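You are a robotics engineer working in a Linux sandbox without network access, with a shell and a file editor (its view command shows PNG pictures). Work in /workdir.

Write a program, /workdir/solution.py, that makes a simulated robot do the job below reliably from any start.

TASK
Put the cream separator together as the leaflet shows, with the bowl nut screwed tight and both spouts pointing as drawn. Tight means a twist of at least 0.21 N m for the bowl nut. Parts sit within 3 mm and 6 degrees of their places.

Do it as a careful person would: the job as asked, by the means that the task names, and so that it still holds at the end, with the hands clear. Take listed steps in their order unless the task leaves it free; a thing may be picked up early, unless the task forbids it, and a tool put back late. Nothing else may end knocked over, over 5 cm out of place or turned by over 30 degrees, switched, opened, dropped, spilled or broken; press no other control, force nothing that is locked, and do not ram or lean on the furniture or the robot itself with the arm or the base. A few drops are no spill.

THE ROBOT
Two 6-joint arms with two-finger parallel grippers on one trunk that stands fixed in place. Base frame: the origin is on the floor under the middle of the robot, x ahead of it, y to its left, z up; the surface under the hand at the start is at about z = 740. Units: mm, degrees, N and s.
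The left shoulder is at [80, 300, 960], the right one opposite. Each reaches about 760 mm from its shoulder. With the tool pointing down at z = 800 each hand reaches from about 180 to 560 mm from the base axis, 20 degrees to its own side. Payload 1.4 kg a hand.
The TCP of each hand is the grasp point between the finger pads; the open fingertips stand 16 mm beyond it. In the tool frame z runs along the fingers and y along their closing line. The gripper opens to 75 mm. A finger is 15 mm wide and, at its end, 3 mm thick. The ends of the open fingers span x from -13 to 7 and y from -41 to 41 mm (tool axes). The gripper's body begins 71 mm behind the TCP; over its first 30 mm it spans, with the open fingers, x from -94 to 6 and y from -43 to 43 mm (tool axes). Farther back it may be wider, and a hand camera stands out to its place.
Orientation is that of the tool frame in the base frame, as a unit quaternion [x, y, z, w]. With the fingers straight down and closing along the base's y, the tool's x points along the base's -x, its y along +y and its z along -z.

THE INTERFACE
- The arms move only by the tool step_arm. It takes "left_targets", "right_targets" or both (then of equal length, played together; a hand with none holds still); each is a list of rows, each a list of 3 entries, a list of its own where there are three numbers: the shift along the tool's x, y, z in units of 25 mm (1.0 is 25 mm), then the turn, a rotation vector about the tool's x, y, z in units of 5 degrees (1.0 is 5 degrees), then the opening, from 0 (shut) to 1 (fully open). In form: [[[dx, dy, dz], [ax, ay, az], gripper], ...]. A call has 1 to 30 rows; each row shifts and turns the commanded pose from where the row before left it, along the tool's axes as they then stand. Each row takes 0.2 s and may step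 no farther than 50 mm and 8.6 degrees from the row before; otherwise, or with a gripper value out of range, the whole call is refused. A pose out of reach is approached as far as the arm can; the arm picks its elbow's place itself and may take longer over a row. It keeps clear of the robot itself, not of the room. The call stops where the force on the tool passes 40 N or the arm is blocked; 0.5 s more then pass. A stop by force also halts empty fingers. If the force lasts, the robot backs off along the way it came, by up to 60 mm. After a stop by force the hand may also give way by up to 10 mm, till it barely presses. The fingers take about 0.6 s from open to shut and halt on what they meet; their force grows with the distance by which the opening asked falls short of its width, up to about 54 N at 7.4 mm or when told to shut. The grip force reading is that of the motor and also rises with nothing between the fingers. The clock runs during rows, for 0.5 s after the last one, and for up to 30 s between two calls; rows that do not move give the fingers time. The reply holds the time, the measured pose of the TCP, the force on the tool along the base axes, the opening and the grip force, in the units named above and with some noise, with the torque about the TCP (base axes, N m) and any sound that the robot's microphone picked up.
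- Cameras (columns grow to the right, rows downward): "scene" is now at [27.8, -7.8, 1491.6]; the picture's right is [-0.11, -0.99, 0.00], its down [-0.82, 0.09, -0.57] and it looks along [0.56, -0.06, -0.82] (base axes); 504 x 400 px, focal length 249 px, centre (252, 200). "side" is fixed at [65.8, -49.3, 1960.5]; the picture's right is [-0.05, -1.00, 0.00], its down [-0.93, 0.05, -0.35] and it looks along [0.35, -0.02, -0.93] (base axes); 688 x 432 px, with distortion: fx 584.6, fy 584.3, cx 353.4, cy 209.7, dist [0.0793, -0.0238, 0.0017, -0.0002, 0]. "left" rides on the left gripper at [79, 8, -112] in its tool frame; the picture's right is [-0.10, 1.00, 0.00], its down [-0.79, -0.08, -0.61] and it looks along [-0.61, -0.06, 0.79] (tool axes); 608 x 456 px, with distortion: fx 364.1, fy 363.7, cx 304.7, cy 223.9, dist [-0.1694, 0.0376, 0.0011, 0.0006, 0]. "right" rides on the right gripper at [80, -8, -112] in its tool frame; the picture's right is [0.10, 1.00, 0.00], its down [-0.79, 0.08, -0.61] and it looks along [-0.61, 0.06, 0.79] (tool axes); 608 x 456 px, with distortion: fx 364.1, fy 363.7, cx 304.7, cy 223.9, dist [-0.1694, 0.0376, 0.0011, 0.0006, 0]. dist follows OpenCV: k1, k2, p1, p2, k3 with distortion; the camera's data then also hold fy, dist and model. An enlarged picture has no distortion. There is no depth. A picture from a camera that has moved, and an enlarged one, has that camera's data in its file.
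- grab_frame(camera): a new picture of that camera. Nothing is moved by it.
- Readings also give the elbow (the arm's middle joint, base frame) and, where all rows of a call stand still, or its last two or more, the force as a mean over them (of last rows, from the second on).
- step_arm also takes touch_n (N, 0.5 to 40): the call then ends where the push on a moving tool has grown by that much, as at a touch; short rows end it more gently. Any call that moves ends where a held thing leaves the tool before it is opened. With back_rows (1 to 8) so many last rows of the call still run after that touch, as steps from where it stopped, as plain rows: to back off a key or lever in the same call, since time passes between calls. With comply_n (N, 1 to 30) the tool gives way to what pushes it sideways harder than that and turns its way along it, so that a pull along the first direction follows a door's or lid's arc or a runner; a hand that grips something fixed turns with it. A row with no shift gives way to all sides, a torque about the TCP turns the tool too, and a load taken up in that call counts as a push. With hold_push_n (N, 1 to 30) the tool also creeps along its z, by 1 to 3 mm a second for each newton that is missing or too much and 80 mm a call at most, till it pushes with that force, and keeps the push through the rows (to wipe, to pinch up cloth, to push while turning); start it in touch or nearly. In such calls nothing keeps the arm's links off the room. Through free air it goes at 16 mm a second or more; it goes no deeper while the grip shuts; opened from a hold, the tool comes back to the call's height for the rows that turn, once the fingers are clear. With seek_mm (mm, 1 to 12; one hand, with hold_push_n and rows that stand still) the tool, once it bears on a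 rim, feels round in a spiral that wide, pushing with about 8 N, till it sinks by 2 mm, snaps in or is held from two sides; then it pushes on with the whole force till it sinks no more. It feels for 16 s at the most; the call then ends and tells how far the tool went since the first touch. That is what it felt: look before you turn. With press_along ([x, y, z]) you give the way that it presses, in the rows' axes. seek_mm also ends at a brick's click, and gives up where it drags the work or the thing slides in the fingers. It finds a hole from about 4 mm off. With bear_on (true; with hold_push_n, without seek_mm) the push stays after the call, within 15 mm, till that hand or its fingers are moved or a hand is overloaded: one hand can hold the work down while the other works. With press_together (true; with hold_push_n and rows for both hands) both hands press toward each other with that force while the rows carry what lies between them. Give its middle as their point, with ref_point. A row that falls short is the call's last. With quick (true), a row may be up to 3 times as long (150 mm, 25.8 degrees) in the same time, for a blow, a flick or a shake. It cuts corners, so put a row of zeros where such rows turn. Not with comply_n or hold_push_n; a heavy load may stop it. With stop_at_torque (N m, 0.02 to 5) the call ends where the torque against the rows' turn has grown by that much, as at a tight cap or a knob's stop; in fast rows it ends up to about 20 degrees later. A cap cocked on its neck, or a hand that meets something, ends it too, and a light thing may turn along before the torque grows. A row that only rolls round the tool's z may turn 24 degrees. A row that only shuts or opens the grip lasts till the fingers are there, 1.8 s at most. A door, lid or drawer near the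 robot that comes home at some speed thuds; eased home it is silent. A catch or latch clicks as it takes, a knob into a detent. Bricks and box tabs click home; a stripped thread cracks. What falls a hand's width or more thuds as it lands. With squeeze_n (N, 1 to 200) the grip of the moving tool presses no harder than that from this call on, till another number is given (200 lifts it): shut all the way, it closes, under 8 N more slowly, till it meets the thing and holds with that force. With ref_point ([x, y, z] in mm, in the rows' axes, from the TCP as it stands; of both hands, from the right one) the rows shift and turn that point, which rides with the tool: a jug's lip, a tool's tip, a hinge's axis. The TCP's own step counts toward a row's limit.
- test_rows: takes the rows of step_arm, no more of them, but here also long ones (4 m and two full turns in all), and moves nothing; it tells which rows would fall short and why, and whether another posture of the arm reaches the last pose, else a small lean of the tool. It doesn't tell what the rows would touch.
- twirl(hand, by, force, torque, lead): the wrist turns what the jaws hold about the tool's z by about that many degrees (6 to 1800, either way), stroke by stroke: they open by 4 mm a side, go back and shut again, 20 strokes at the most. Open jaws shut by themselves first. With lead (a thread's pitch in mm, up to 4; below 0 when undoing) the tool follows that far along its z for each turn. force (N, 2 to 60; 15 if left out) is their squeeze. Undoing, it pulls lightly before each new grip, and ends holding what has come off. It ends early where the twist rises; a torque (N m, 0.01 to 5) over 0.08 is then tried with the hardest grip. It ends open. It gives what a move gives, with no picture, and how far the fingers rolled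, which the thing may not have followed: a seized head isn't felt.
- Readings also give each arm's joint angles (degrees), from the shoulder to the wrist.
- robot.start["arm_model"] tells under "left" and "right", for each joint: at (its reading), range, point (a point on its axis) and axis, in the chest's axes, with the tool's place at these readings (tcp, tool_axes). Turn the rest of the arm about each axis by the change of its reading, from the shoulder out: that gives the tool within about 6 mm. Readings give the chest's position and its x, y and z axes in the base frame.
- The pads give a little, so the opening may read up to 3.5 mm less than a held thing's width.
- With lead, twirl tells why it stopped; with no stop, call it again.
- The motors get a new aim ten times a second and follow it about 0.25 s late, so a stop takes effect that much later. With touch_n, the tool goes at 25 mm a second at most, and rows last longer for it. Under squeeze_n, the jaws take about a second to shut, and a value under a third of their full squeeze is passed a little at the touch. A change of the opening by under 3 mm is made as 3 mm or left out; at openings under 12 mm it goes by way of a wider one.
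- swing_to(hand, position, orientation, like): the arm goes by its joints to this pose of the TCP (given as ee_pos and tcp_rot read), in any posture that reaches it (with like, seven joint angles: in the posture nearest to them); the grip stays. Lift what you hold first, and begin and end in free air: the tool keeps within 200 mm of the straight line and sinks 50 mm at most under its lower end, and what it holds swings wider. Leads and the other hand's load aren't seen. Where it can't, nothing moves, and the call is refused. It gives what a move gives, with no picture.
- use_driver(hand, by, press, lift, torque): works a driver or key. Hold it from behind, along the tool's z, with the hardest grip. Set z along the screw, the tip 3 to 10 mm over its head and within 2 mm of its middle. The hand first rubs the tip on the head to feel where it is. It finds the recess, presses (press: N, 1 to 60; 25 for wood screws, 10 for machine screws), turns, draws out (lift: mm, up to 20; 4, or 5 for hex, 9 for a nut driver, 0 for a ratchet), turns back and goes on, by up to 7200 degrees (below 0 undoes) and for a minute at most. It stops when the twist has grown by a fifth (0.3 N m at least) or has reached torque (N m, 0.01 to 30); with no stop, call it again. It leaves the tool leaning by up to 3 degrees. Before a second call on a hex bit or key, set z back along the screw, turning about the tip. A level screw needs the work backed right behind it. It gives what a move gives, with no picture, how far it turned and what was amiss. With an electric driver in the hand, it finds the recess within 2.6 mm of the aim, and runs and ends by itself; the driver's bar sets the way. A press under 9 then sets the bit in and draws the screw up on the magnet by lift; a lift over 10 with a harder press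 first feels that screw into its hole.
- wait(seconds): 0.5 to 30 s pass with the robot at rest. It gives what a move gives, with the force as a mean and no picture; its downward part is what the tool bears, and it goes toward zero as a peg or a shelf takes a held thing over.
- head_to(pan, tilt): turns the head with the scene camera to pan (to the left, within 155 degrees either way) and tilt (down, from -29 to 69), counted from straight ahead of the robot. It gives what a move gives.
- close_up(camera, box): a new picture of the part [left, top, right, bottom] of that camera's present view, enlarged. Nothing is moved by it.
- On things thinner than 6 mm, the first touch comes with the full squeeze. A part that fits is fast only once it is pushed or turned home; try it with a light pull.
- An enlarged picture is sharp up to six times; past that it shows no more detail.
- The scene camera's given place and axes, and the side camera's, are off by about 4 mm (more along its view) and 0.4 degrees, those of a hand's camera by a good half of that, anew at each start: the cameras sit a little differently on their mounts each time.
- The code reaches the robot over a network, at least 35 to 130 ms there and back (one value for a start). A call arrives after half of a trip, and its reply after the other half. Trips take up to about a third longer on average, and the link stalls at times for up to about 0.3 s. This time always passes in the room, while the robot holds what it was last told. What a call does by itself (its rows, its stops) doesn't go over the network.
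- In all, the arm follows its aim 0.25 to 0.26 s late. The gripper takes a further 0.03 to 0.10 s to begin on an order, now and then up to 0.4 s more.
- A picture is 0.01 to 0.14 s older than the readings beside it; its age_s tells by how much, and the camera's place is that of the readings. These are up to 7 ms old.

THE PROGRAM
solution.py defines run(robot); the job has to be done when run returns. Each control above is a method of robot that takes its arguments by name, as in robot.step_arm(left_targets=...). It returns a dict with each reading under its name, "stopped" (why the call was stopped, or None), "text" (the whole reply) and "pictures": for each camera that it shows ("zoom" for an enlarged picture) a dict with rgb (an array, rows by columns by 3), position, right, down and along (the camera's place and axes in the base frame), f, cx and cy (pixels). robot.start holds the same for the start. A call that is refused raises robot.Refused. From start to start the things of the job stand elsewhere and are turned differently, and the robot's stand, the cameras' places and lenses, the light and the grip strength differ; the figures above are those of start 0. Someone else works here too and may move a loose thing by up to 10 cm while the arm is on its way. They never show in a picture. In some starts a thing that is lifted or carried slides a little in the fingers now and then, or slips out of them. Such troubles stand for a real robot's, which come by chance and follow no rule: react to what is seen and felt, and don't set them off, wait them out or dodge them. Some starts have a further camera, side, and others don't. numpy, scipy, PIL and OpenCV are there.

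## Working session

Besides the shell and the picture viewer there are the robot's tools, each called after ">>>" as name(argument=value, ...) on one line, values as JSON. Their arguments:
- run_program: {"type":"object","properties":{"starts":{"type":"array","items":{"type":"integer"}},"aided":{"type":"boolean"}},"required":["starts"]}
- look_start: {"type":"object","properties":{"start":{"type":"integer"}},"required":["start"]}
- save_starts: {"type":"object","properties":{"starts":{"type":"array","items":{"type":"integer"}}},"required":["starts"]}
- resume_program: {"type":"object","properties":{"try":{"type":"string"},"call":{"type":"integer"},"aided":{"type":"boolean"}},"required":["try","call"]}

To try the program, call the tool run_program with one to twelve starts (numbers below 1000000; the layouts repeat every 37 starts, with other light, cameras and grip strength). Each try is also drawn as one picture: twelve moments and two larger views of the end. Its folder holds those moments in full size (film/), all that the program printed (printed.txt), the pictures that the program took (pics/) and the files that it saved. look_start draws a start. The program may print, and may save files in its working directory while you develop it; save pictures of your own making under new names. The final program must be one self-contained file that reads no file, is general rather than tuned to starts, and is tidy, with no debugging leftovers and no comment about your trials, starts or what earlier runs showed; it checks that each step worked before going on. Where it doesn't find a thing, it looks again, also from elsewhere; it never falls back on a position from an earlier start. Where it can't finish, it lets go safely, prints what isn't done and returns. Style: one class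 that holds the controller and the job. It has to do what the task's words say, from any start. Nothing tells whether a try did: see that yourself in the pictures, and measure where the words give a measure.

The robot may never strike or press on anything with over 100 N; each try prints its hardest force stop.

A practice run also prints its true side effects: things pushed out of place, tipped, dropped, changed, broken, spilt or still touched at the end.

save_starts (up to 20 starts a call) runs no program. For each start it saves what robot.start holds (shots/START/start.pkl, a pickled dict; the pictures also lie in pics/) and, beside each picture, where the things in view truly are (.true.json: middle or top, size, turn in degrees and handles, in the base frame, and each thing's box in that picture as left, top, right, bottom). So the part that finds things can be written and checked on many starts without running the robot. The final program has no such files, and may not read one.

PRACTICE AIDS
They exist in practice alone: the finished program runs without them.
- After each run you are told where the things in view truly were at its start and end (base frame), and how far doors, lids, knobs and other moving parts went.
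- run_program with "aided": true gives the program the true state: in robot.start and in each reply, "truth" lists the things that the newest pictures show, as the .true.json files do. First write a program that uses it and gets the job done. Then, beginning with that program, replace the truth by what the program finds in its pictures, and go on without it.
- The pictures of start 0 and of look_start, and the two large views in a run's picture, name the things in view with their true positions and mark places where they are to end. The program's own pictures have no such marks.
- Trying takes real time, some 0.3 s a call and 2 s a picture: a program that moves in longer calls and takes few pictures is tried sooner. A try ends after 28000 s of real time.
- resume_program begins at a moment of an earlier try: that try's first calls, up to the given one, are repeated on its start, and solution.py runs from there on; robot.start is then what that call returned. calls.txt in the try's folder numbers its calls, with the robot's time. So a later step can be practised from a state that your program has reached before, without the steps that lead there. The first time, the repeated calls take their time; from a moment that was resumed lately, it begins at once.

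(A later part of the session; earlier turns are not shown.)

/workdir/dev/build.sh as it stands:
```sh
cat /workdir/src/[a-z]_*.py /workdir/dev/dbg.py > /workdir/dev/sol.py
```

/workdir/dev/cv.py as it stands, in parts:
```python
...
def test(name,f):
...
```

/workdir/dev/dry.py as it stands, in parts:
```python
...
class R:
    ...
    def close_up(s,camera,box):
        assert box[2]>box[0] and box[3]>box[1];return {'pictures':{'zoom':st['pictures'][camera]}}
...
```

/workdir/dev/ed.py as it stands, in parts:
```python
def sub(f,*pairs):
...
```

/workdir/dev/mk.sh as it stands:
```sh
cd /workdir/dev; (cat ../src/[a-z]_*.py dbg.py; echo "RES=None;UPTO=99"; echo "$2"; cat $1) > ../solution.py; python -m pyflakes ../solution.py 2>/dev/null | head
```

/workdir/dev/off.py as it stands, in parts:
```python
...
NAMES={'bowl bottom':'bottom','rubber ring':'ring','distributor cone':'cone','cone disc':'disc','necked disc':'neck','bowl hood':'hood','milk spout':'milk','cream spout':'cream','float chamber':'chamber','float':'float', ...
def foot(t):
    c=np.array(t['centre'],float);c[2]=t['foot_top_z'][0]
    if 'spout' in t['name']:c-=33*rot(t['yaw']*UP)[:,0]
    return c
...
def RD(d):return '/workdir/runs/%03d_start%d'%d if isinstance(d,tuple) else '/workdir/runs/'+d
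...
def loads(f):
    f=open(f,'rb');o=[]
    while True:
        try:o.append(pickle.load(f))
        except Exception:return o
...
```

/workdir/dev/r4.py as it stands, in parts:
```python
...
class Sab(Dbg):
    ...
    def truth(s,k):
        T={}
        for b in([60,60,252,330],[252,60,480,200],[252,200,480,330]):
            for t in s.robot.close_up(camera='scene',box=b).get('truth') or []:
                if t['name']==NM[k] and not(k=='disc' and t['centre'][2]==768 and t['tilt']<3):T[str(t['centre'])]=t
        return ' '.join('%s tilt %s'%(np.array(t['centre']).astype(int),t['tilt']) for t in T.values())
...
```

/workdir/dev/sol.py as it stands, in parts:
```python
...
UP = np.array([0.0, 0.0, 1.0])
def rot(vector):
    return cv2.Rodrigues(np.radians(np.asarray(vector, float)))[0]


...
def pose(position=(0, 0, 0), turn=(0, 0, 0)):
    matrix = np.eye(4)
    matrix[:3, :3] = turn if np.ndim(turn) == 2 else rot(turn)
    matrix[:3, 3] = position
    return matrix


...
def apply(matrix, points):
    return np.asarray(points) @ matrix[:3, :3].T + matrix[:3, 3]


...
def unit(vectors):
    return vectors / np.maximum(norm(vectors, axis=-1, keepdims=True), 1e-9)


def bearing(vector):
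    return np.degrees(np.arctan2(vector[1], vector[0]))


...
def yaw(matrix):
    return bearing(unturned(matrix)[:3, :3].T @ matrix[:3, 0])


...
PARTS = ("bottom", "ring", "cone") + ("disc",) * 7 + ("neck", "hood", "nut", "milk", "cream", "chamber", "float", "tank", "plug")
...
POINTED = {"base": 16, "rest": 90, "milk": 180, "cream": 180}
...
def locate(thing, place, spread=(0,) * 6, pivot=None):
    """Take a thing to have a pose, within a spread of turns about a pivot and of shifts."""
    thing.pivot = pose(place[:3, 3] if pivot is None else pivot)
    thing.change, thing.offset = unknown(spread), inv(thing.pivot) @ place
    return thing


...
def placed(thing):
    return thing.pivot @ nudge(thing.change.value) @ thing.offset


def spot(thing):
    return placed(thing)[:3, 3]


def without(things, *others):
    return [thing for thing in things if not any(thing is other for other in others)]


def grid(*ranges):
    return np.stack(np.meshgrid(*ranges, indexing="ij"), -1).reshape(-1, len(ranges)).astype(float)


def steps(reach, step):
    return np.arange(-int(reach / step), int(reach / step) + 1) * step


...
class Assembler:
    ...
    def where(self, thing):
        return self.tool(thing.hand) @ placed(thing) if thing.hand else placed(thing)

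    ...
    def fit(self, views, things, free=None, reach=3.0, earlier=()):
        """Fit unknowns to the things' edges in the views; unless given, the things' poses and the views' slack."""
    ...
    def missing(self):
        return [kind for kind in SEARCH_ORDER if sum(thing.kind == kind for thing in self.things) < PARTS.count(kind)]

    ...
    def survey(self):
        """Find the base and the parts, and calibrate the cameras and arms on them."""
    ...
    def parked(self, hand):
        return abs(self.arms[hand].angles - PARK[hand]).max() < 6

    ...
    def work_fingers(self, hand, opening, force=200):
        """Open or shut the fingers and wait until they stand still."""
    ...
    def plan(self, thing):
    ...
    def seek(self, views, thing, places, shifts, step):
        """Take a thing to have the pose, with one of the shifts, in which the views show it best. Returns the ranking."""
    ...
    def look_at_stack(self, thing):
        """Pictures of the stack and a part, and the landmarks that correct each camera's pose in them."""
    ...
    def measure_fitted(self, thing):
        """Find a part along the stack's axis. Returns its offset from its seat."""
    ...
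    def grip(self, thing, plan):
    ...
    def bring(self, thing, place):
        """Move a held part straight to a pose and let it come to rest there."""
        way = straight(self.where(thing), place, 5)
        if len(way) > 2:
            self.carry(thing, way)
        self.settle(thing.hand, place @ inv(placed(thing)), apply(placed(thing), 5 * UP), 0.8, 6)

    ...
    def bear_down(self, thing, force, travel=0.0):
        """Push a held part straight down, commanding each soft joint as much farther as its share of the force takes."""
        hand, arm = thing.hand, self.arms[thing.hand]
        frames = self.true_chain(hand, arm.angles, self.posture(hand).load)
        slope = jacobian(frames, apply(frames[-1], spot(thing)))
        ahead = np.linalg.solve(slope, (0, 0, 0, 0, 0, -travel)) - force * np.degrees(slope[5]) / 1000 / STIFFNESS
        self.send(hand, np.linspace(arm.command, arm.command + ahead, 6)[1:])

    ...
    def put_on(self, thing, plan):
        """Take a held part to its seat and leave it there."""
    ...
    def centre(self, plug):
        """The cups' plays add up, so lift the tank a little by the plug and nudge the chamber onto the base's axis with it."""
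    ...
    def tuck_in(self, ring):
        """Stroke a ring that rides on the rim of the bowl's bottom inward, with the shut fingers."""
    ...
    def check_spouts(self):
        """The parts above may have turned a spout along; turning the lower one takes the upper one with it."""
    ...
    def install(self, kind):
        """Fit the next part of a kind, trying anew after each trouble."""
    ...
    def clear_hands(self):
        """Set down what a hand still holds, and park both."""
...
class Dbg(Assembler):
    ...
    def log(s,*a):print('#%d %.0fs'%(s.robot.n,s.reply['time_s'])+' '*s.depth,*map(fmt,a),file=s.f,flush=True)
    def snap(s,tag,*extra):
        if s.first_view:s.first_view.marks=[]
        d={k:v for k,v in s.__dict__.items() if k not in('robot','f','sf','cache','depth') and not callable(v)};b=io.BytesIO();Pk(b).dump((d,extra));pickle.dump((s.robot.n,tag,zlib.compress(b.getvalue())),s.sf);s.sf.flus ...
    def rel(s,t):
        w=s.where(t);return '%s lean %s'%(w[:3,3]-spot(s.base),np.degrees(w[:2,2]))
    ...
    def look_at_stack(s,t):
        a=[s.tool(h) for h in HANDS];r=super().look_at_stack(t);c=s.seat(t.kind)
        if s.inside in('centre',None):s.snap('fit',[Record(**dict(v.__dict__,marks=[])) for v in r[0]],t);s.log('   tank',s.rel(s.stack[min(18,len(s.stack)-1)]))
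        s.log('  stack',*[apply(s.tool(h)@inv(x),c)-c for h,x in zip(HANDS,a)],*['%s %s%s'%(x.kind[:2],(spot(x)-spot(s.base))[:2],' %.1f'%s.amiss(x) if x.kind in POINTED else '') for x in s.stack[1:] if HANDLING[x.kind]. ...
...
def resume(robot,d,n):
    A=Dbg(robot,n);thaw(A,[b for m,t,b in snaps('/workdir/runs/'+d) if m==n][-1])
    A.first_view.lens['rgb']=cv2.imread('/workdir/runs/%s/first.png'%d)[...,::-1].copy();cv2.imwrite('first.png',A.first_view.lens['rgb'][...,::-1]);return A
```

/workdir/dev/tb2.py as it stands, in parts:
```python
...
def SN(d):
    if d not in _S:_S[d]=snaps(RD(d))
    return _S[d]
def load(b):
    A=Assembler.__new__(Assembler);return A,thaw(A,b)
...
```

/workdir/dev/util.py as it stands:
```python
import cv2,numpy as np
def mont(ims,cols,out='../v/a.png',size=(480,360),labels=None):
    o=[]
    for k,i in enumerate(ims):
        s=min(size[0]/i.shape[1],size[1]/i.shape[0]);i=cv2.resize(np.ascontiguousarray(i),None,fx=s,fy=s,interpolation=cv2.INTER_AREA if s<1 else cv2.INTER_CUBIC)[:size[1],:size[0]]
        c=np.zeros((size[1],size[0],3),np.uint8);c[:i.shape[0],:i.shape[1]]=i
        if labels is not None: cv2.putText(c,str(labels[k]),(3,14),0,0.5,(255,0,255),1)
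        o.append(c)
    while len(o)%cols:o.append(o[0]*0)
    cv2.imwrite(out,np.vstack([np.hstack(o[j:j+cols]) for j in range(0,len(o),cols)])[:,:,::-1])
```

```bash
cd /workdir/dev; cat ed.py; cat dbg.py; grep -n "def unturned" -A6 ../src/a_geo.py; grep -n "def locate" -B2 -A22 ../src/*.py | cut -c1-190
```

```text
def sub(f,*pairs):
    f='/workdir/src/'+f+'.py';s=open(f).read()
    for a,b in zip(pairs[::2],pairs[1::2]):
        if isinstance(a,tuple):
            i=s.index(a[0]);j=s.index(a[1],i+1) if a[1] else len(s);s=s[:i]+b+s[j:]
        else:
            assert s.count(a)==1,(s.count(a),a);s=s.replace(a,b)
    open(f,'w').write(s)


import pickle,time,traceback,glob,io,os,weakref,zlib
class Limit(Exception):pass
np.set_printoptions(precision=1,suppress=True,linewidth=200)
class Pic(np.ndarray):pass
class Prox:
    def __init__(s,r,n=0):s.r=r;s.n=n;s.limit=n+1700;s.start=r.start;s.Refused=r.Refused
    def __getattr__(s,k):
        def f(**a):
            if s.n>s.limit:s.limit+=40;raise Limit()
            try:o=getattr(s.r,k)(**a)
            finally:s.n+=1
            for c,l in o.get('pictures',{}).items():l['n']=s.n+1;l['cam']=c;l['truth']=o.get('truth')
            return o
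        return f
class Pk(pickle.Pickler):
    def persistent_id(s,o):
        if isinstance(o,np.ndarray) and o.dtype==np.uint8 and o.ndim==3:return ('rgb',o.shape)
        if isinstance(o,Record) and hasattr(o,'stops') and o is HANDLING[o.kind]:return ('way',o.kind)
        if isinstance(o,Record) and hasattr(o,'hulls'):return ('form',[k for k in SHAPES if SHAPES[k] is o][0])
class Up(pickle.Unpickler):
    def persistent_load(s,p):return np.broadcast_to(np.uint8(0),p[1]) if p[0]=='rgb' else (HANDLING if p[0]=='way' else SHAPES)[p[1]]
def snaps(d):
    f=open(d+'/snap.pkl','rb');o=[]
    while True:
        try:o.append(pickle.load(f))
        except Exception:return o
def thaw(A,b):
    d=Up(io.BytesIO(zlib.decompress(b) if b[0]==120 else b)).load();A.__dict__.update(d[0]);A.cache={};return d[1]
def fmt(x):
    if isinstance(x,Record):
        if hasattr(x,'kind'):return x.kind
        if hasattr(x,'tilt'):return '%s t%d s%d h%d y%.0f c%.1f%s%s'%(x.hand[0],x.tilt,x.side,x.heading,yaw(x.place),x.cost,' cr'*x.cramped,'' if x.fitting else ' relay %s lean %.0f'%(x.place[:3,3],lean(x.place)))
        if hasattr(x,'lens'):return 'pic%s'%x.lens.get('n')
    if isinstance(x,np.ndarray) and x.shape==(4,4):return str(x[:3,3])
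    if isinstance(x,float):return '%.2f'%x
    return str(x)
class Dbg(Assembler):
    def __init__(s,robot,n=0):
        s.f=open('log.txt','w');s.sf=open('snap.pkl','wb');s.depth=0;super().__init__(Prox(robot,n))
    def log(s,*a):print('#%d %.0fs'%(s.robot.n,s.reply['time_s'])+' '*s.depth,*map(fmt,a),file=s.f,flush=True)
    def snap(s,tag,*extra):
        if s.first_view:s.first_view.marks=[]
        d={k:v for k,v in s.__dict__.items() if k not in('robot','f','sf','cache','depth') and not callable(v)};b=io.BytesIO();Pk(b).dump((d,extra));pickle.dump((s.robot.n,tag,zlib.compress(b.getvalue())),s.sf);s.sf.flush()
    def rel(s,t):
        w=s.where(t);return '%s lean %s'%(w[:3,3]-spot(s.base),np.degrees(w[:2,2]))
    def ft(s,h):return 'F%s T%s o%.1f'%(np.array(s.reply[h+'_ft_force']),s.reply[h+'_ft_torque'],s.reply[h+'_opening'])
    def camera_frame(s,v):
        if not hasattr(v,"slack"):v.slack=unknown([0]*6) if v.camera=="scene" else v.postures[v.camera].slack
        return super().camera_frame(v)
    def close_view(s,*a):
        v=super().close_view(*a)
        pickle.dump((s.robot.n,v.lens.get('truth'),[t.kind for t in s.things if t.hand]),open('truth.pkl','ab'));v.lens['truth']=None
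        return v
    was=None
    def track(s,views,t,*a,**k):
        s.snap('pre',[Record(**dict(v.__dict__,marks=[])) for v in views],t,a,k);s.was=s.where(t);return super().track(views,t,*a,**k)
    def shown(s,*a):
        s.sc=super().shown(*a);return s.sc
    def confirm(s,views,t,*a):
        try:return super().confirm(views,t,*a)
        finally:
            d=s.where(t);w=d if s.was is None else s.was;s.was=None
            s.log('  see',t,views[-1],' '.join('%.2f'%x for x in s.sc),s.rel(t),*([] if w is d else ['d',(d-w)[:3,3],'%.0f'%norm(rotvec(d@inv(w)))]),*(['amiss %.1f'%s.amiss(t)] if t.kind in POINTED else []))
            s.snap('fit',[Record(**dict(v.__dict__,marks=[])) for v in views],t)
    def tumble(s,views,*a):
        s.snap('tumble',[Record(**dict(v.__dict__,marks=[])) for v in views],*a);t0=time.process_time();r=super().tumble(views,*a);t=r[1]
        s.log('  tumble',views[-1],r[0],apply(placed(t),t.form.middle),'lean %.0f dir %.0f cpu %.0f'%(lean(placed(t)),bearing(placed(t)[:,2]),time.process_time()-t0));return r
    def suspects(s,v,k):
        v.camera=='scene' and cv2.imwrite('table%d.png'%s.robot.n,v.lens['rgb'][...,::-1]);s.snap('suspects',v,k);return super().suspects(v,k)
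    def calibrate(s,v):
        cv2.imwrite('first.png',v.lens['rgb'][...,::-1]);return super().calibrate(v)
    def look_at_stack(s,t):
        a=[s.tool(h) for h in HANDS];r=super().look_at_stack(t);c=s.seat(t.kind)
        if s.inside in('centre',None):s.snap('fit',[Record(**dict(v.__dict__,marks=[])) for v in r[0]],t);s.log('   tank',s.rel(s.stack[min(18,len(s.stack)-1)]))
        s.log('  stack',*[apply(s.tool(h)@inv(x),c)-c for h,x in zip(HANDS,a)],*['%s %s%s'%(x.kind[:2],(spot(x)-spot(s.base))[:2],' %.1f'%s.amiss(x) if x.kind in POINTED else '') for x in s.stack[1:] if HANDLING[x.kind].play]);return r
    def settle(s,h,g,p,*a,**k):
        n=s.robot.n
        try:return super().settle(h,g,p,*a,**k)
        finally:s.log('  settle',s.robot.n-n,apply(g,p)-apply(s.tool(h),p),rotvec(g@inv(s.tool(h))))
    def trace(s,h,tools,**k):
        try:return super().trace(h,tools,**k)
        finally:
            if s.inside in('lower',):s.log('  at',s.rel(s.held(h)) if s.held(h) else '%.1f'%bearing(s.tool(h)[:,1]),s.ft(h))
    inside=None
    def send(s,h,path,**k):
        a=s.arms[h];b=(a.command,a.angles,a.play)
        try:return super().send(h,path,**k)
        finally:
            pickle.dump((s.robot.n,s.inside,h,*b,np.array(path),a.angles,s.reply[h+'_ft_force'],s.reply[h+'_ft_torque'],s.reply[h+'_opening'],bool(s.held(h))),open('send.pkl','ab'))
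            x=[l for l in s.reply['text'].split('\n') if not l.startswith(('time_s','left','right','chest','head','stopped')) and 'so far' not in l]
            if x:s.log('TEXT',x)
            if s.inside=='press_home':s.log('  push',s.rel(s.held(h)) if s.held(h) else '',s.ft(h))
def spy(name):
    def f(s,*a,**k):
        if name=='install':s.snap('install',*a)
        quiet=name in('work_fingers','sweep','plan','accept')
        if not quiet:s.log(name,*a)
        s.depth+=1;o=s.inside;s.inside=name;r='EXC'
        try:r=getattr(Assembler,name)(s,*a,**k);return r
        except Exception as e:
            if not hasattr(e,'seen'):e.seen=1;s.log('!!',name,repr(e)[:200])
            raise
        finally:
            s.depth-=1;s.inside=o
            if quiet:s.log(name,*a,'->',r,*([s.ft(a[0])] if name=='sweep' else []))
            elif r is not None and not isinstance(r,str):s.log(name,'->',r)
    setattr(Dbg,name,f)
for n in 'install grip press_home put_on set_aside align lower let_go accept screw_down tighten search recover work_fingers sweep plan aim centre tuck_in inspect'.split():
    if hasattr(Assembler,n):spy(n)
def resume(robot,d,n):
    A=Dbg(robot,n);thaw(A,[b for m,t,b in snaps('/workdir/runs/'+d) if m==n][-1])
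    A.first_view.lens['rgb']=cv2.imread('/workdir/runs/%s/first.png'%d)[...,::-1].copy();cv2.imwrite('first.png',A.first_view.lens['rgb'][...,::-1]);return A
79:def unturned(matrix):
80-    """The pose with the same origin and z axis, but no turn about that axis."""
81-    return pose(matrix[:3, 3], unit(np.array([1e-8 - matrix[1, 2], matrix[0, 2], 0])) * lean(matrix))
82-
83-
84-def yaw(matrix):
85-    return bearing(unturned(matrix)[:3, :3].T @ matrix[:3, 0])
../src/c_pics.py-23-
../src/c_pics.py-24-
../src/c_pics.py:25:def locate(thing, place, spread=(0,) * 6, pivot=None):
../src/c_pics.py-26-    """Take a thing to have a pose, within a spread of turns about a pivot and of shifts."""
../src/c_pics.py-27-    thing.pivot = pose(place[:3, 3] if pivot is None else pivot)
../src/c_pics.py-28-    thing.change, thing.offset = unknown(spread), inv(thing.pivot) @ place
../src/c_pics.py-29-    return thing
../src/c_pics.py-30-
../src/c_pics.py-31-
../src/c_pics.py-32-def body(kind, place, spread=(0,) * 6, hand=None):
../src/c_pics.py-33-    """A thing of a kind; in a hand, its pose counts from the tool."""
../src/c_pics.py-34-    return locate(Record(kind=kind, form=SHAPES[kind], way=HANDLING.get(kind), hand=hand), place, spread)
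../src/c_pics.py-35-
../src/c_pics.py-36-
../src/c_pics.py-37-def placed(thing):
../src/c_pics.py-38-    return thing.pivot @ nudge(thing.change.value) @ thing.offset
../src/c_pics.py-39-
../src/c_pics.py-40-
../src/c_pics.py-41-def spot(thing):
../src/c_pics.py-42-    return placed(thing)[:3, 3]
../src/c_pics.py-43-
../src/c_pics.py-44-
../src/c_pics.py-45-def without(things, *others):
../src/c_pics.py-46-    return [thing for thing in things if not any(thing is other for other in others)]
../src/c_pics.py-47-
```

```bash
cd /workdir/dev; cat > /tmp/e.py <<'E'
from ed import sub
sub('j_job',
('    def centre(self, plug):','    def tuck_in('),
'''    def centre(self, plug):
        """The cups' plays add up, so lift the tank a little by the plug and nudge the chamber onto the base's axis with it."""
        chamber, floater, tank = self.stack[-3:]
        middle = spot(self.base) + floater.sway * (-0.4, -0.4, 0) + (tank.way.seat + 0.8) * UP
        self.bear_down(plug, -tank.way.weight)
        for count in range(9):
            self.measure_cups(plug)
            lag, place = (middle - spot(chamber)) * (1, 1, 0), self.where(plug)
            lead = 1.5 * unit(lag) * (count < 6 and norm(lag) > 1 + 0.1 * count)
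            if not lead.any() and norm((middle - spot(tank))[:2]) < 1 + 0.05 * count:
                break
            self.bring(plug, pose(place[:3, 3] + middle + lead - spot(tank), yaw(place) * UP), 0.5)

''',
'''    def bring(self, thing, place):''','''    def bring(self, thing, place, tolerance=0.8):''',
'''apply(placed(thing), 5 * UP), 0.8, 6)''','''apply(placed(thing), 5 * UP), tolerance, 6)''',
'''    def measure_heading(self, spout):''',
'''    def measure_cups(self, plug):
        """Find the cups within their play, as the head and the parked hands see them."""
        views, landmarks = self.look_at_stack(plug)
        views = [view for view in views if view.camera == "scene" or self.parked(view.camera)]
        for cup in (part for part in self.stack[1:] if part.way.wall > 50):
            loose = cup is self.stack[-1]
            place = pose(spot(self.base) + cup.way.seat * UP, yaw(placed(cup)) * UP)
            locate(cup, place, (loose, loose, 3 * (cup.kind in POINTED), 2, 2, loose))
            self.seek(views, cup, [place], grid(steps(5, 1), steps(5, 1), [0]), 1)
        self.fit(views, landmarks, reach=2)

    def measure_heading(self, spout):''')
E
PYTHONPATH=. python /tmp/e.py
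cat > /tmp/t.py <<'E'
from cv import *
def f(A,V,W,lm,t):
    A.look_at_stack=lambda p:(V,lm)
    A.measure_cups(t)
E=test('new',f)
print(np.round(np.percentile(norm(E[:,2],axis=1),[50,90,100]),1))
E
PYTHONPATH=. python /tmp/t.py
```

```text
Traceback (most recent call last):
  File "/tmp/t.py", line 1, in <module>
    from cv import *
  File "/workdir/dev/cv.py", line 1, in <module>
    from tb2 import *
  File "/workdir/dev/tb2.py", line 1, in <module>
    from off import *
  File "/workdir/dev/off.py", line 3, in <module>
    from sol import *
  File "/workdir/dev/sol.py", line 12, in <module>
    import cv2
ModuleNotFoundError: No module named 'cv2'
```

```bash
cd /workdir/dev; head -20 off.py; cp /tmp/t.py t.py; python t.py
```

```text
import os,pickle,time,glob
os.environ.get('NB') or os.system('sh /workdir/dev/build.sh')
from sol import *
from util import mont
np.set_printoptions(precision=2,suppress=True,linewidth=200)
TRUTH=pickle.load(open('/workdir/dev/truth.pkl','rb'))
NAMES={'bowl bottom':'bottom','rubber ring':'ring','distributor cone':'cone','cone disc':'disc','necked disc':'neck','bowl hood':'hood','milk spout':'milk','cream spout':'cream','float chamber':'chamber','float':'float','bowl nut':'nut','tank stopper':'plug','supply tank':'tank'}
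def foot(t):
    c=np.array(t['centre'],float);c[2]=t['foot_top_z'][0]
    if 'spout' in t['name']:c-=33*rot(t['yaw']*UP)[:,0]
    return c
def fake(s):return Assembler(Record(start=pickle.load(open('/workdir/shots/%d/start.pkl'%(s%37),'rb'))))
def draw(A,view,things=None,k=1,marks=False,box=None):
    im=view.lens['rgb'];o=np.zeros(2)
    if box is not None:
        box=np.maximum(np.array(box).astype(int),0);im=im[box[1]:box[3],box[0]:box[2]];o=box[:2]
    im=cv2.resize(im,None,fx=k,fy=k,interpolation=cv2.INTER_CUBIC);C=A.camera_frame(view)[0]
    ms=view.marks if marks else [A.edges_of(view,C,t,450) for t in (A.things if things is None else things)]
    for m in ms:
        if not m:continue
new 0.6s | cr m -0.51,0.22 s 0.58,0.55 mx 1.7 | ch m -0.65,-0.29 s 0.50,0.52 mx 1.8 | pl-ta m -1.54,0.17 s 0.55,0.38 mx 2.4 gain 0.86,0.84
[0.8 1.4 1.8]
```

```bash
cd /workdir/dev; cat cups.py; cat tb2.py | head -40; sed -n 60,100p ../src/b_shapes.py
```

```text
from off import *
import sys,re
def track(d,names=('milk spout','cream spout','float chamber','float','milk tank')):
    A=Assembler.__new__(Assembler);last={};o=[];thaw(A,snaps(RD(d))[0][2])
    ax=np.array([round(spot(A.base)[0]/50)*50,round((spot(A.base)[1]-30)/50)*50+30])
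    ev=[(int(l.split()[0][1:]),' '.join(l.split()[2:4])) for l in open(RD(d)+'/log.txt') if re.match(r'#\d+ \d+s +(grip|align|lower|let_go|press_home|centre|aim)',l)]
    for m,tr,held in loads(RD(d)+'/truth.pkl'):
        ch=[]
        for t in tr or []:
            if t['name'] in names:
                f=foot(t);p=np.r_[f[:2]-ax,t['yaw']*('spout' in t['name'])];k=t['name'].split()[0 if 'spout' in t['name'] else -1]
                if norm(p[:2])<10 and k not in held and norm(p-last.get(k,99))>.7:last[k]=p;ch.append('%s %s'%(k[:2],','.join('%.0f'%x for x in (p if p[2] else p[:2]))))
        if ch:o.append('#%d %s: '%(m,[e for n,e in ev if n<m][-1].replace(' right','').replace(' left',''))+'; '.join(ch))
    print(d,' | '.join(o))
for s in eval(sys.argv[2]):track((int(sys.argv[1]),s))
from off import *
from off import _S
def SN(d):
    if d not in _S:_S[d]=snaps(RD(d))
    return _S[d]
def load(b):
    A=Assembler.__new__(Assembler);return A,thaw(A,b)
def head(d,m):
    "state at the last head search up to call m"
    n,b=[(n,b) for n,t,b in SN(d) if t=='suspects' and n<=m and os.path.exists(RD(d)+'/table%d.png'%n)][-1]
    A,(v,k)=load(b);A.first_view.lens['rgb']=cv2.imread(RD(d)+'/first.png')[...,::-1].copy()
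    v.lens['rgb']=cv2.imread(RD(d)+'/table%d.png'%n)[...,::-1].copy()
    A.first_parts=load([b for n,t,b in SN(d) if t=='install'][0])[0].loose();A.head_view=v;v.changes=A.changes(v);return A,v,k
def tum(d,m,i=-1):
    H,hv,k=head(d,m);A,x=load([b for n,t,b in SN(d) if n==m and t=='tumble'][i]);A.first_view,A.first_parts,A.head_view=H.first_view,H.first_parts,hv
    for v in x[0]:
        if v.lens['f']==900:v.lens['rgb']=hv.lens['rgb']
        else:pic(d,v.lens)
    return (A,*x)
def share(A,t):
    v=A.head_view;c=A.camera_frame(v)[0];s=apply(A.seen_from(v,c,t),surface(t.form,200));s=s[A.visible(v,c,s,t)]
    return len(s),round(float(sample(v.changes,project(v.lens,s)[None]).mean()),2) if len(s) else -1
def des(A,g):s,t=g;return '%.2f %s l%.0f %s'%(s,apply(placed(t),t.form.middle).round(),lean(placed(t)),share(A,t))

def finger(side):
    """A finger, with its pad in the plane y = 0."""
    mirror = np.array([1, side, 1])
    tip, waist = box((-4.5, 6.5), (0, 3.3), [15.8]), box((-33, 6.5), (1, 8.2), [-13])
    knee, root = box((-62, 6.5), (2, 18.2), [-37]), box((-94, 6.5), (3, 25), (-53, -70))
    lines = [((6.5, 3.8, 12), (6.5, 7.6, -10)), ((6.5, 10.3, -18), (6.5, 21.95, -46)),
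             ((-6.5, 0, 13), (-14, 0, 5)), ((-24, 0.55, -5), (-44, 2.05, -24))]
    return shape("black", lines=np.array(lines) * mirror,
                 blocks=[np.r_[a, b] * mirror for a, b in polyline(tip, waist, knee, root)])


SHAPES = {
    "base": shape("red", [(0, 0), (70, 7.6), (57, 100), (56.9, 111.5), (54, 111.6), (52.5, 109.5), (52.5, 99.5), (12, 99.6),
                          (12.2, 105.6), (6.4, 105.6), (6.5, 112.8), (3.3, 118.4), (0, 120)], smooth=(2,),
                  lines=rectangle((-79.7, 79.7), (-79.7, 79.7), 5.6), blocks=[box((-79, 79), (-79, 79), (0, 5))]),
    "bottom": shape("steel", [(0, 0), (34.9, 0.1), (35.1, 10.3), (33.5, 10.2), (31.9, 8.7), (31.8, 4.5), (10.9, 4.4), (10.9, 16.4),
                              (7, 16.5), (7, 77), (5.4, 79.5), (0, 79.5)], smooth=(3,)),
    "ring": shape("black", [(27.2, 0), (30.3, 0), (30.9, 0.6), (31, 3.2), (30.3, 4), (27.2, 4), (26.5, 3.3), (26.5, 0.6), (27.2, 0)],
                  smooth=(0, 1, 4, 5, 8)),
    "cone": shape("white", [(22, 0), (24.25, 0.3), (15.1, 8), (10.6, 8), (10.6, 32.5), (8.3, 38.5), (7.3, 38.4), (7.4, 6), (22, 0)],
                  smooth=(0, 2, 5, 7, 8)),
    "disc": shape("steel", [(24, 0), (26, 0.6), (15.4, 9.8), (10.9, 9.8), (10.9, 8), (15, 8), (24, 0)], smooth=(0, 4, 5, 6)),
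    "neck": shape("brass", [(24, 0), (26, 0.6), (15.4, 9.8), (13.5, 9.8), (13.6, 20.6), (10.9, 20.6), (10.8, 8), (15, 8), (24, 0)],
                  smooth=(0, 7, 8)),
    "hood": shape("steel", [(29, 0), (31.3, 0.2), (31.4, 34.3), (17.5, 46.7), (17.6, 58), (7.3, 58.4), (7.3, 55), (15, 55), (15, 45),
                            (29, 33), (29, 0)], smooth=(0, 6, 7, 8, 9, 10)),
    "nut": shape("brass", [(7.2, 0), (15.7, 0.3), (15.9, 10.5), (14.9, 11.6), (7.2, 11.6), (7.2, 0)], smooth=(0, 5)),
    "milk": spout("blue", 58.5, [(52.6, 41), (24.5, 54.6), (25, 51.7), (48, 40.3)], 38, 31.2),
    "cream": spout("yellow", 33.5, [(52.6, 14.5), (21.7, 19.5), (21.8, 17), (48, 13)], 12, 3.1),
    "chamber": cup("white", 42.6, [(52.6, 9.3), (34, 9.3), (34, 18.5), (31, 18.5), (31, 9.3), (4.3, 9.3), (4.5, 6.5), (48, 6.5)]),
    "float": shape("orange", [(0, 0), (26.4, 0), (29, 2.6), (29, 9.6), (26, 12.6), (7, 12.6), (7, 24.6), (5.5, 26.1), (0, 26.1)]),
    "tank": shape("steel", [(47.8, 0), (49.6, 0), (52, 3.1), (52, 6.5), (56.2, 6.5), (65.1, 12.3), (73.8, 21.3), (80.9, 33), (85.3, 48),
                            (86.7, 63), (86.5, 81.5), (87.6, 82.3), (87.6, 83.9), (85.1, 84), (84.5, 63), (79, 34), (66, 14.5), (56, 9),
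                            (9.6, 9), (9.5, 26.8), (7.6, 26.5), (5.7, 25), (5.7, 6), (48, 6), (47.8, 0)],
                  smooth=(0, 4, 5, 6, 7, 8, 9, 14, 15, 16, 17, 21)),
    "plug": shape("green", [(0, 0), (3.5, 0), (5.5, 4), (5.5, 17), (10, 17), (10, 18.8), (4.4, 22.9), (4.5, 67.4), (9, 71.5),
                            (9, 89.5), (0, 90)]),
    "rack": shape(None, [(12, 12), (12, 34), (6.5, 34), (6.5, 12)],
                  blocks=[box((-80, 80), (-162, 162), (0, 12))] + [peg + box((-6, 6), (-6, 6), (12, 37)) for peg in PEGS]),
    "rest": shape(None, lines=rectangle((-37, 37), (9, 16), 9) + rectangle((-37, 37), (-16, -9), 9),
```

```bash
cd /workdir/dev; cat > t.py <<'E'
from tb2 import *
R=[]
for d in [(37,s) for s in (71,72,73,74,75,76,77,79,81,82)]+[(34,s) for s in (37,39,42,43,44,45,46,47,48,49)]:
    A,_=load(SN(d)[-1][2]);ax=np.array([round(spot(A.base)[0]/50)*50,round((spot(A.base)[1]-30)/50)*50+30])
    T=loads(RD(d)+'/truth.pkl');last={}
    L=[l.split() for l in open(RD(d)+'/log.txt') if l[0]=='#']
    e=[int(l[0][1:]) for l in L if l[2:4]==['accept','float']][-1]
    for m,tr,h in T:
        for t in tr or []:
            if t['name'] in NAMES:last[NAMES[t['name']]]=foot(t)[:2]-ax
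        if m<=e:sw=last.get('float',0)-last.get('chamber',0)
    R.append([last[k] for k in('bottom','milk','cream','chamber','float')]+[sw,A.stack[17].sway[:2],spot(A.base)[:2]-ax])
    print(d,*[np.round(x,1) for x in R[-1]])
R=np.array(R);print(R.mean(0).T);print(R.std(0).T);print((R[:,6]-R[:,5]).std(0))
E
python t.py
```

```text
(37, 71) [0. 0.] [-0.2 -1. ] [ 0. -2.] [ 1. -2.] [2. 0.] [1. 2.] [1.3 2.3] [-3.6 -1.6]
(37, 72) [0. 0.] [0.4 0. ] [1. 1.] [1. 1.] [1. 1.] [0. 0.] [-0.1  0.1] [2.  3.8]
(37, 73) [0. 0.] [0. 0.] [1. 1.] [1. 2.] [0. 1.] [-1. -1.] [-0.4 -1. ] [-0.7  3.3]
(37, 74) [0. 0.] [1. 0.] [0.6 1. ] [0. 0.] [1. 1.] [0. 1.] [0.2 1. ] [0.1 4.9]
(37, 75) [0. 0.] [0.4 0. ] [-1. -1.] [-1. -1.] [-2. -1.] [0. 0.] [-0.1 -0.2] [-2.6  6.1]
(37, 76) [0. 0.] [1. 0.] [ 1. -1.] [1. 0.] [1. 1.] [0. 0.] [0.3 0.1] [ 2.3 -5.4]
(37, 77) [0. 0.] [ 0. -1.] [-1.6 -0. ] [-2.  0.] [-1.  0.] [1. 0.] [1.2 0.1] [4.8 1.7]
(37, 79) [0. 0.] [-0.2  0. ] [1. 0.] [2. 0.] [3. 1.] [0. 1.] [0.2 1.2] [-2.9 -4.1]
(37, 81) [0. 0.] [-1.  0.] [-1.  1.] [0. 1.] [0. 1.] [1. 0.] [0.7 0. ] [0.6 3.6]
(37, 82) [0. 0.] [0.6 0. ] [2.4 1. ] [3. 1.] [3. 1.] [1. 0.] [ 0.6 -0.3] [2.9 4.6]
(34, 37) [0. 0.] [-0.6 -1. ] [ 0. -1.] [ 0. -2.] [ 0. -2.] [1. 0.] [ 0.8 -0.4] [-5.2  2.8]
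(34, 39) [0. 0.] [-0.6 -1. ] [1. 0.] [1. 0.] [1. 0.] [0. 1.] [0.2 0.6] [-1.1 -2.3]
(34, 42) [0. 0.] [0.4 0. ] [ 0. -1.] [1. 0.] [1. 0.] [0. 0.] [ 0.1 -0.2] [ 0.4 -3.8]
(34, 43) [0. 0.] [0.4 0. ] [0. 1.] [-1.  1.] [-1.  0.] [ 0. -1.] [ 0.5 -0.7] [ 6.9 -0.6]
(34, 44) [0. 0.] [-0.4  0. ] [ 0.4 -1. ] [ 0. -1.] [0. 0.] [0. 1.] [0.1 1.2] [ 3.2 -0.6]
(34, 45) [0. 0.] [0. 0.] [1. 0.] [1. 1.] [1. 1.] [0. 0.] [-0.5 -0.4] [0.5 0.7]
(34, 46) [0. 0.] [1. 0.] [0. 0.] [-1.  1.] [0. 1.] [1. 0.] [0.6 0.2] [0.5 2.5]
(34, 47) [0. 0.] [-0.4  0. ] [ 0.6 -1. ] [ 0. -1.] [ 1. -3.] [1. 1.] [0.8 0.9] [ 0.9 -0.5]
(34, 48) [0. 0.] [ 0. -1.] [ 0. -1.] [0. 0.] [-1.  0.] [-1.  0.] [-0.5  0.4] [-7.   4.9]
(34, 49) [0. 0.] [-0.6  0. ] [0. 0.] [0. 0.] [0. 0.] [1. 0.] [ 0.2 -0.4] [-2.5 -1.5]
[[ 0.    0.07  0.32  0.35  0.5   0.3   0.31 -0.02]
 [ 0.   -0.25 -0.15  0.05  0.15  0.25  0.22  0.92]]
[[0.   0.56 0.87 1.11 1.24 0.64 0.5  3.26]
 [0.   0.43 0.91 1.02 1.06 0.7  0.77 3.29]]
[0.36 0.25]
```

```bash
cd /workdir/dev; cat > r5.py <<'E'
def final(A,tag):
    A.clear_hands();p=[t for t in A.things if t.kind=='plug'][0];A.stack=without(A.stack,p);A.measure_cups(p);b=spot(A.base)
    m=[(spot(A.stack[i])-b)[:2] for i in (15,16,18)];o=A.measure_fitted(p)
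    tr={t['name']:np.array(t['centre'][:2]) for t in A.robot.close_up(camera='scene',box=[100,100,400,300]).get('truth') or []}
    A.log('FINAL',tag,*m,'plug',A.rel(p),'true',*[tr[k]-tr['bowl bottom'] for k in('float chamber','float') if k in tr and 'bowl bottom' in tr]);return p
def run(robot):
    A=resume(robot,*RES) if RES else Dbg(robot)
    try:
        if not RES:A.survey();A.log('missing',A.missing(),spot(A.base),bearing(placed(A.base)[:,0]))
        for k in PARTS[len(A.stack)-1:UPTO]:A.install(k)
        A.clear_hands();A.snap('parked');A.check_spouts();print('fitted',len(A.stack)-1)
        A.robot.limit=A.robot.n+700;p=final(A,'drop');rng=np.random.default_rng(A.robot.n);c=A.centre
        for i in range(4):
            A.centre=c if i%2 else lambda p:(c(p),A.bear_down(p,2.0))[0]
            A.tried=[];A.grip(p,A.plan(p));A.work_fingers(p.hand,0)
            A.bring(p,pose(3*rot(rng.uniform(0,360)*UP)[:,0])@A.where(p))
            A.put_on(p,A.tried[-1]);p=final(A,'drop' if i%2 else 'set')
    except Exception:A.log(traceback.format_exc());print('exc',len(A.stack)-1)
    A.snap('end')
E
sh mk.sh r5.py
```

```text
(no output)
```

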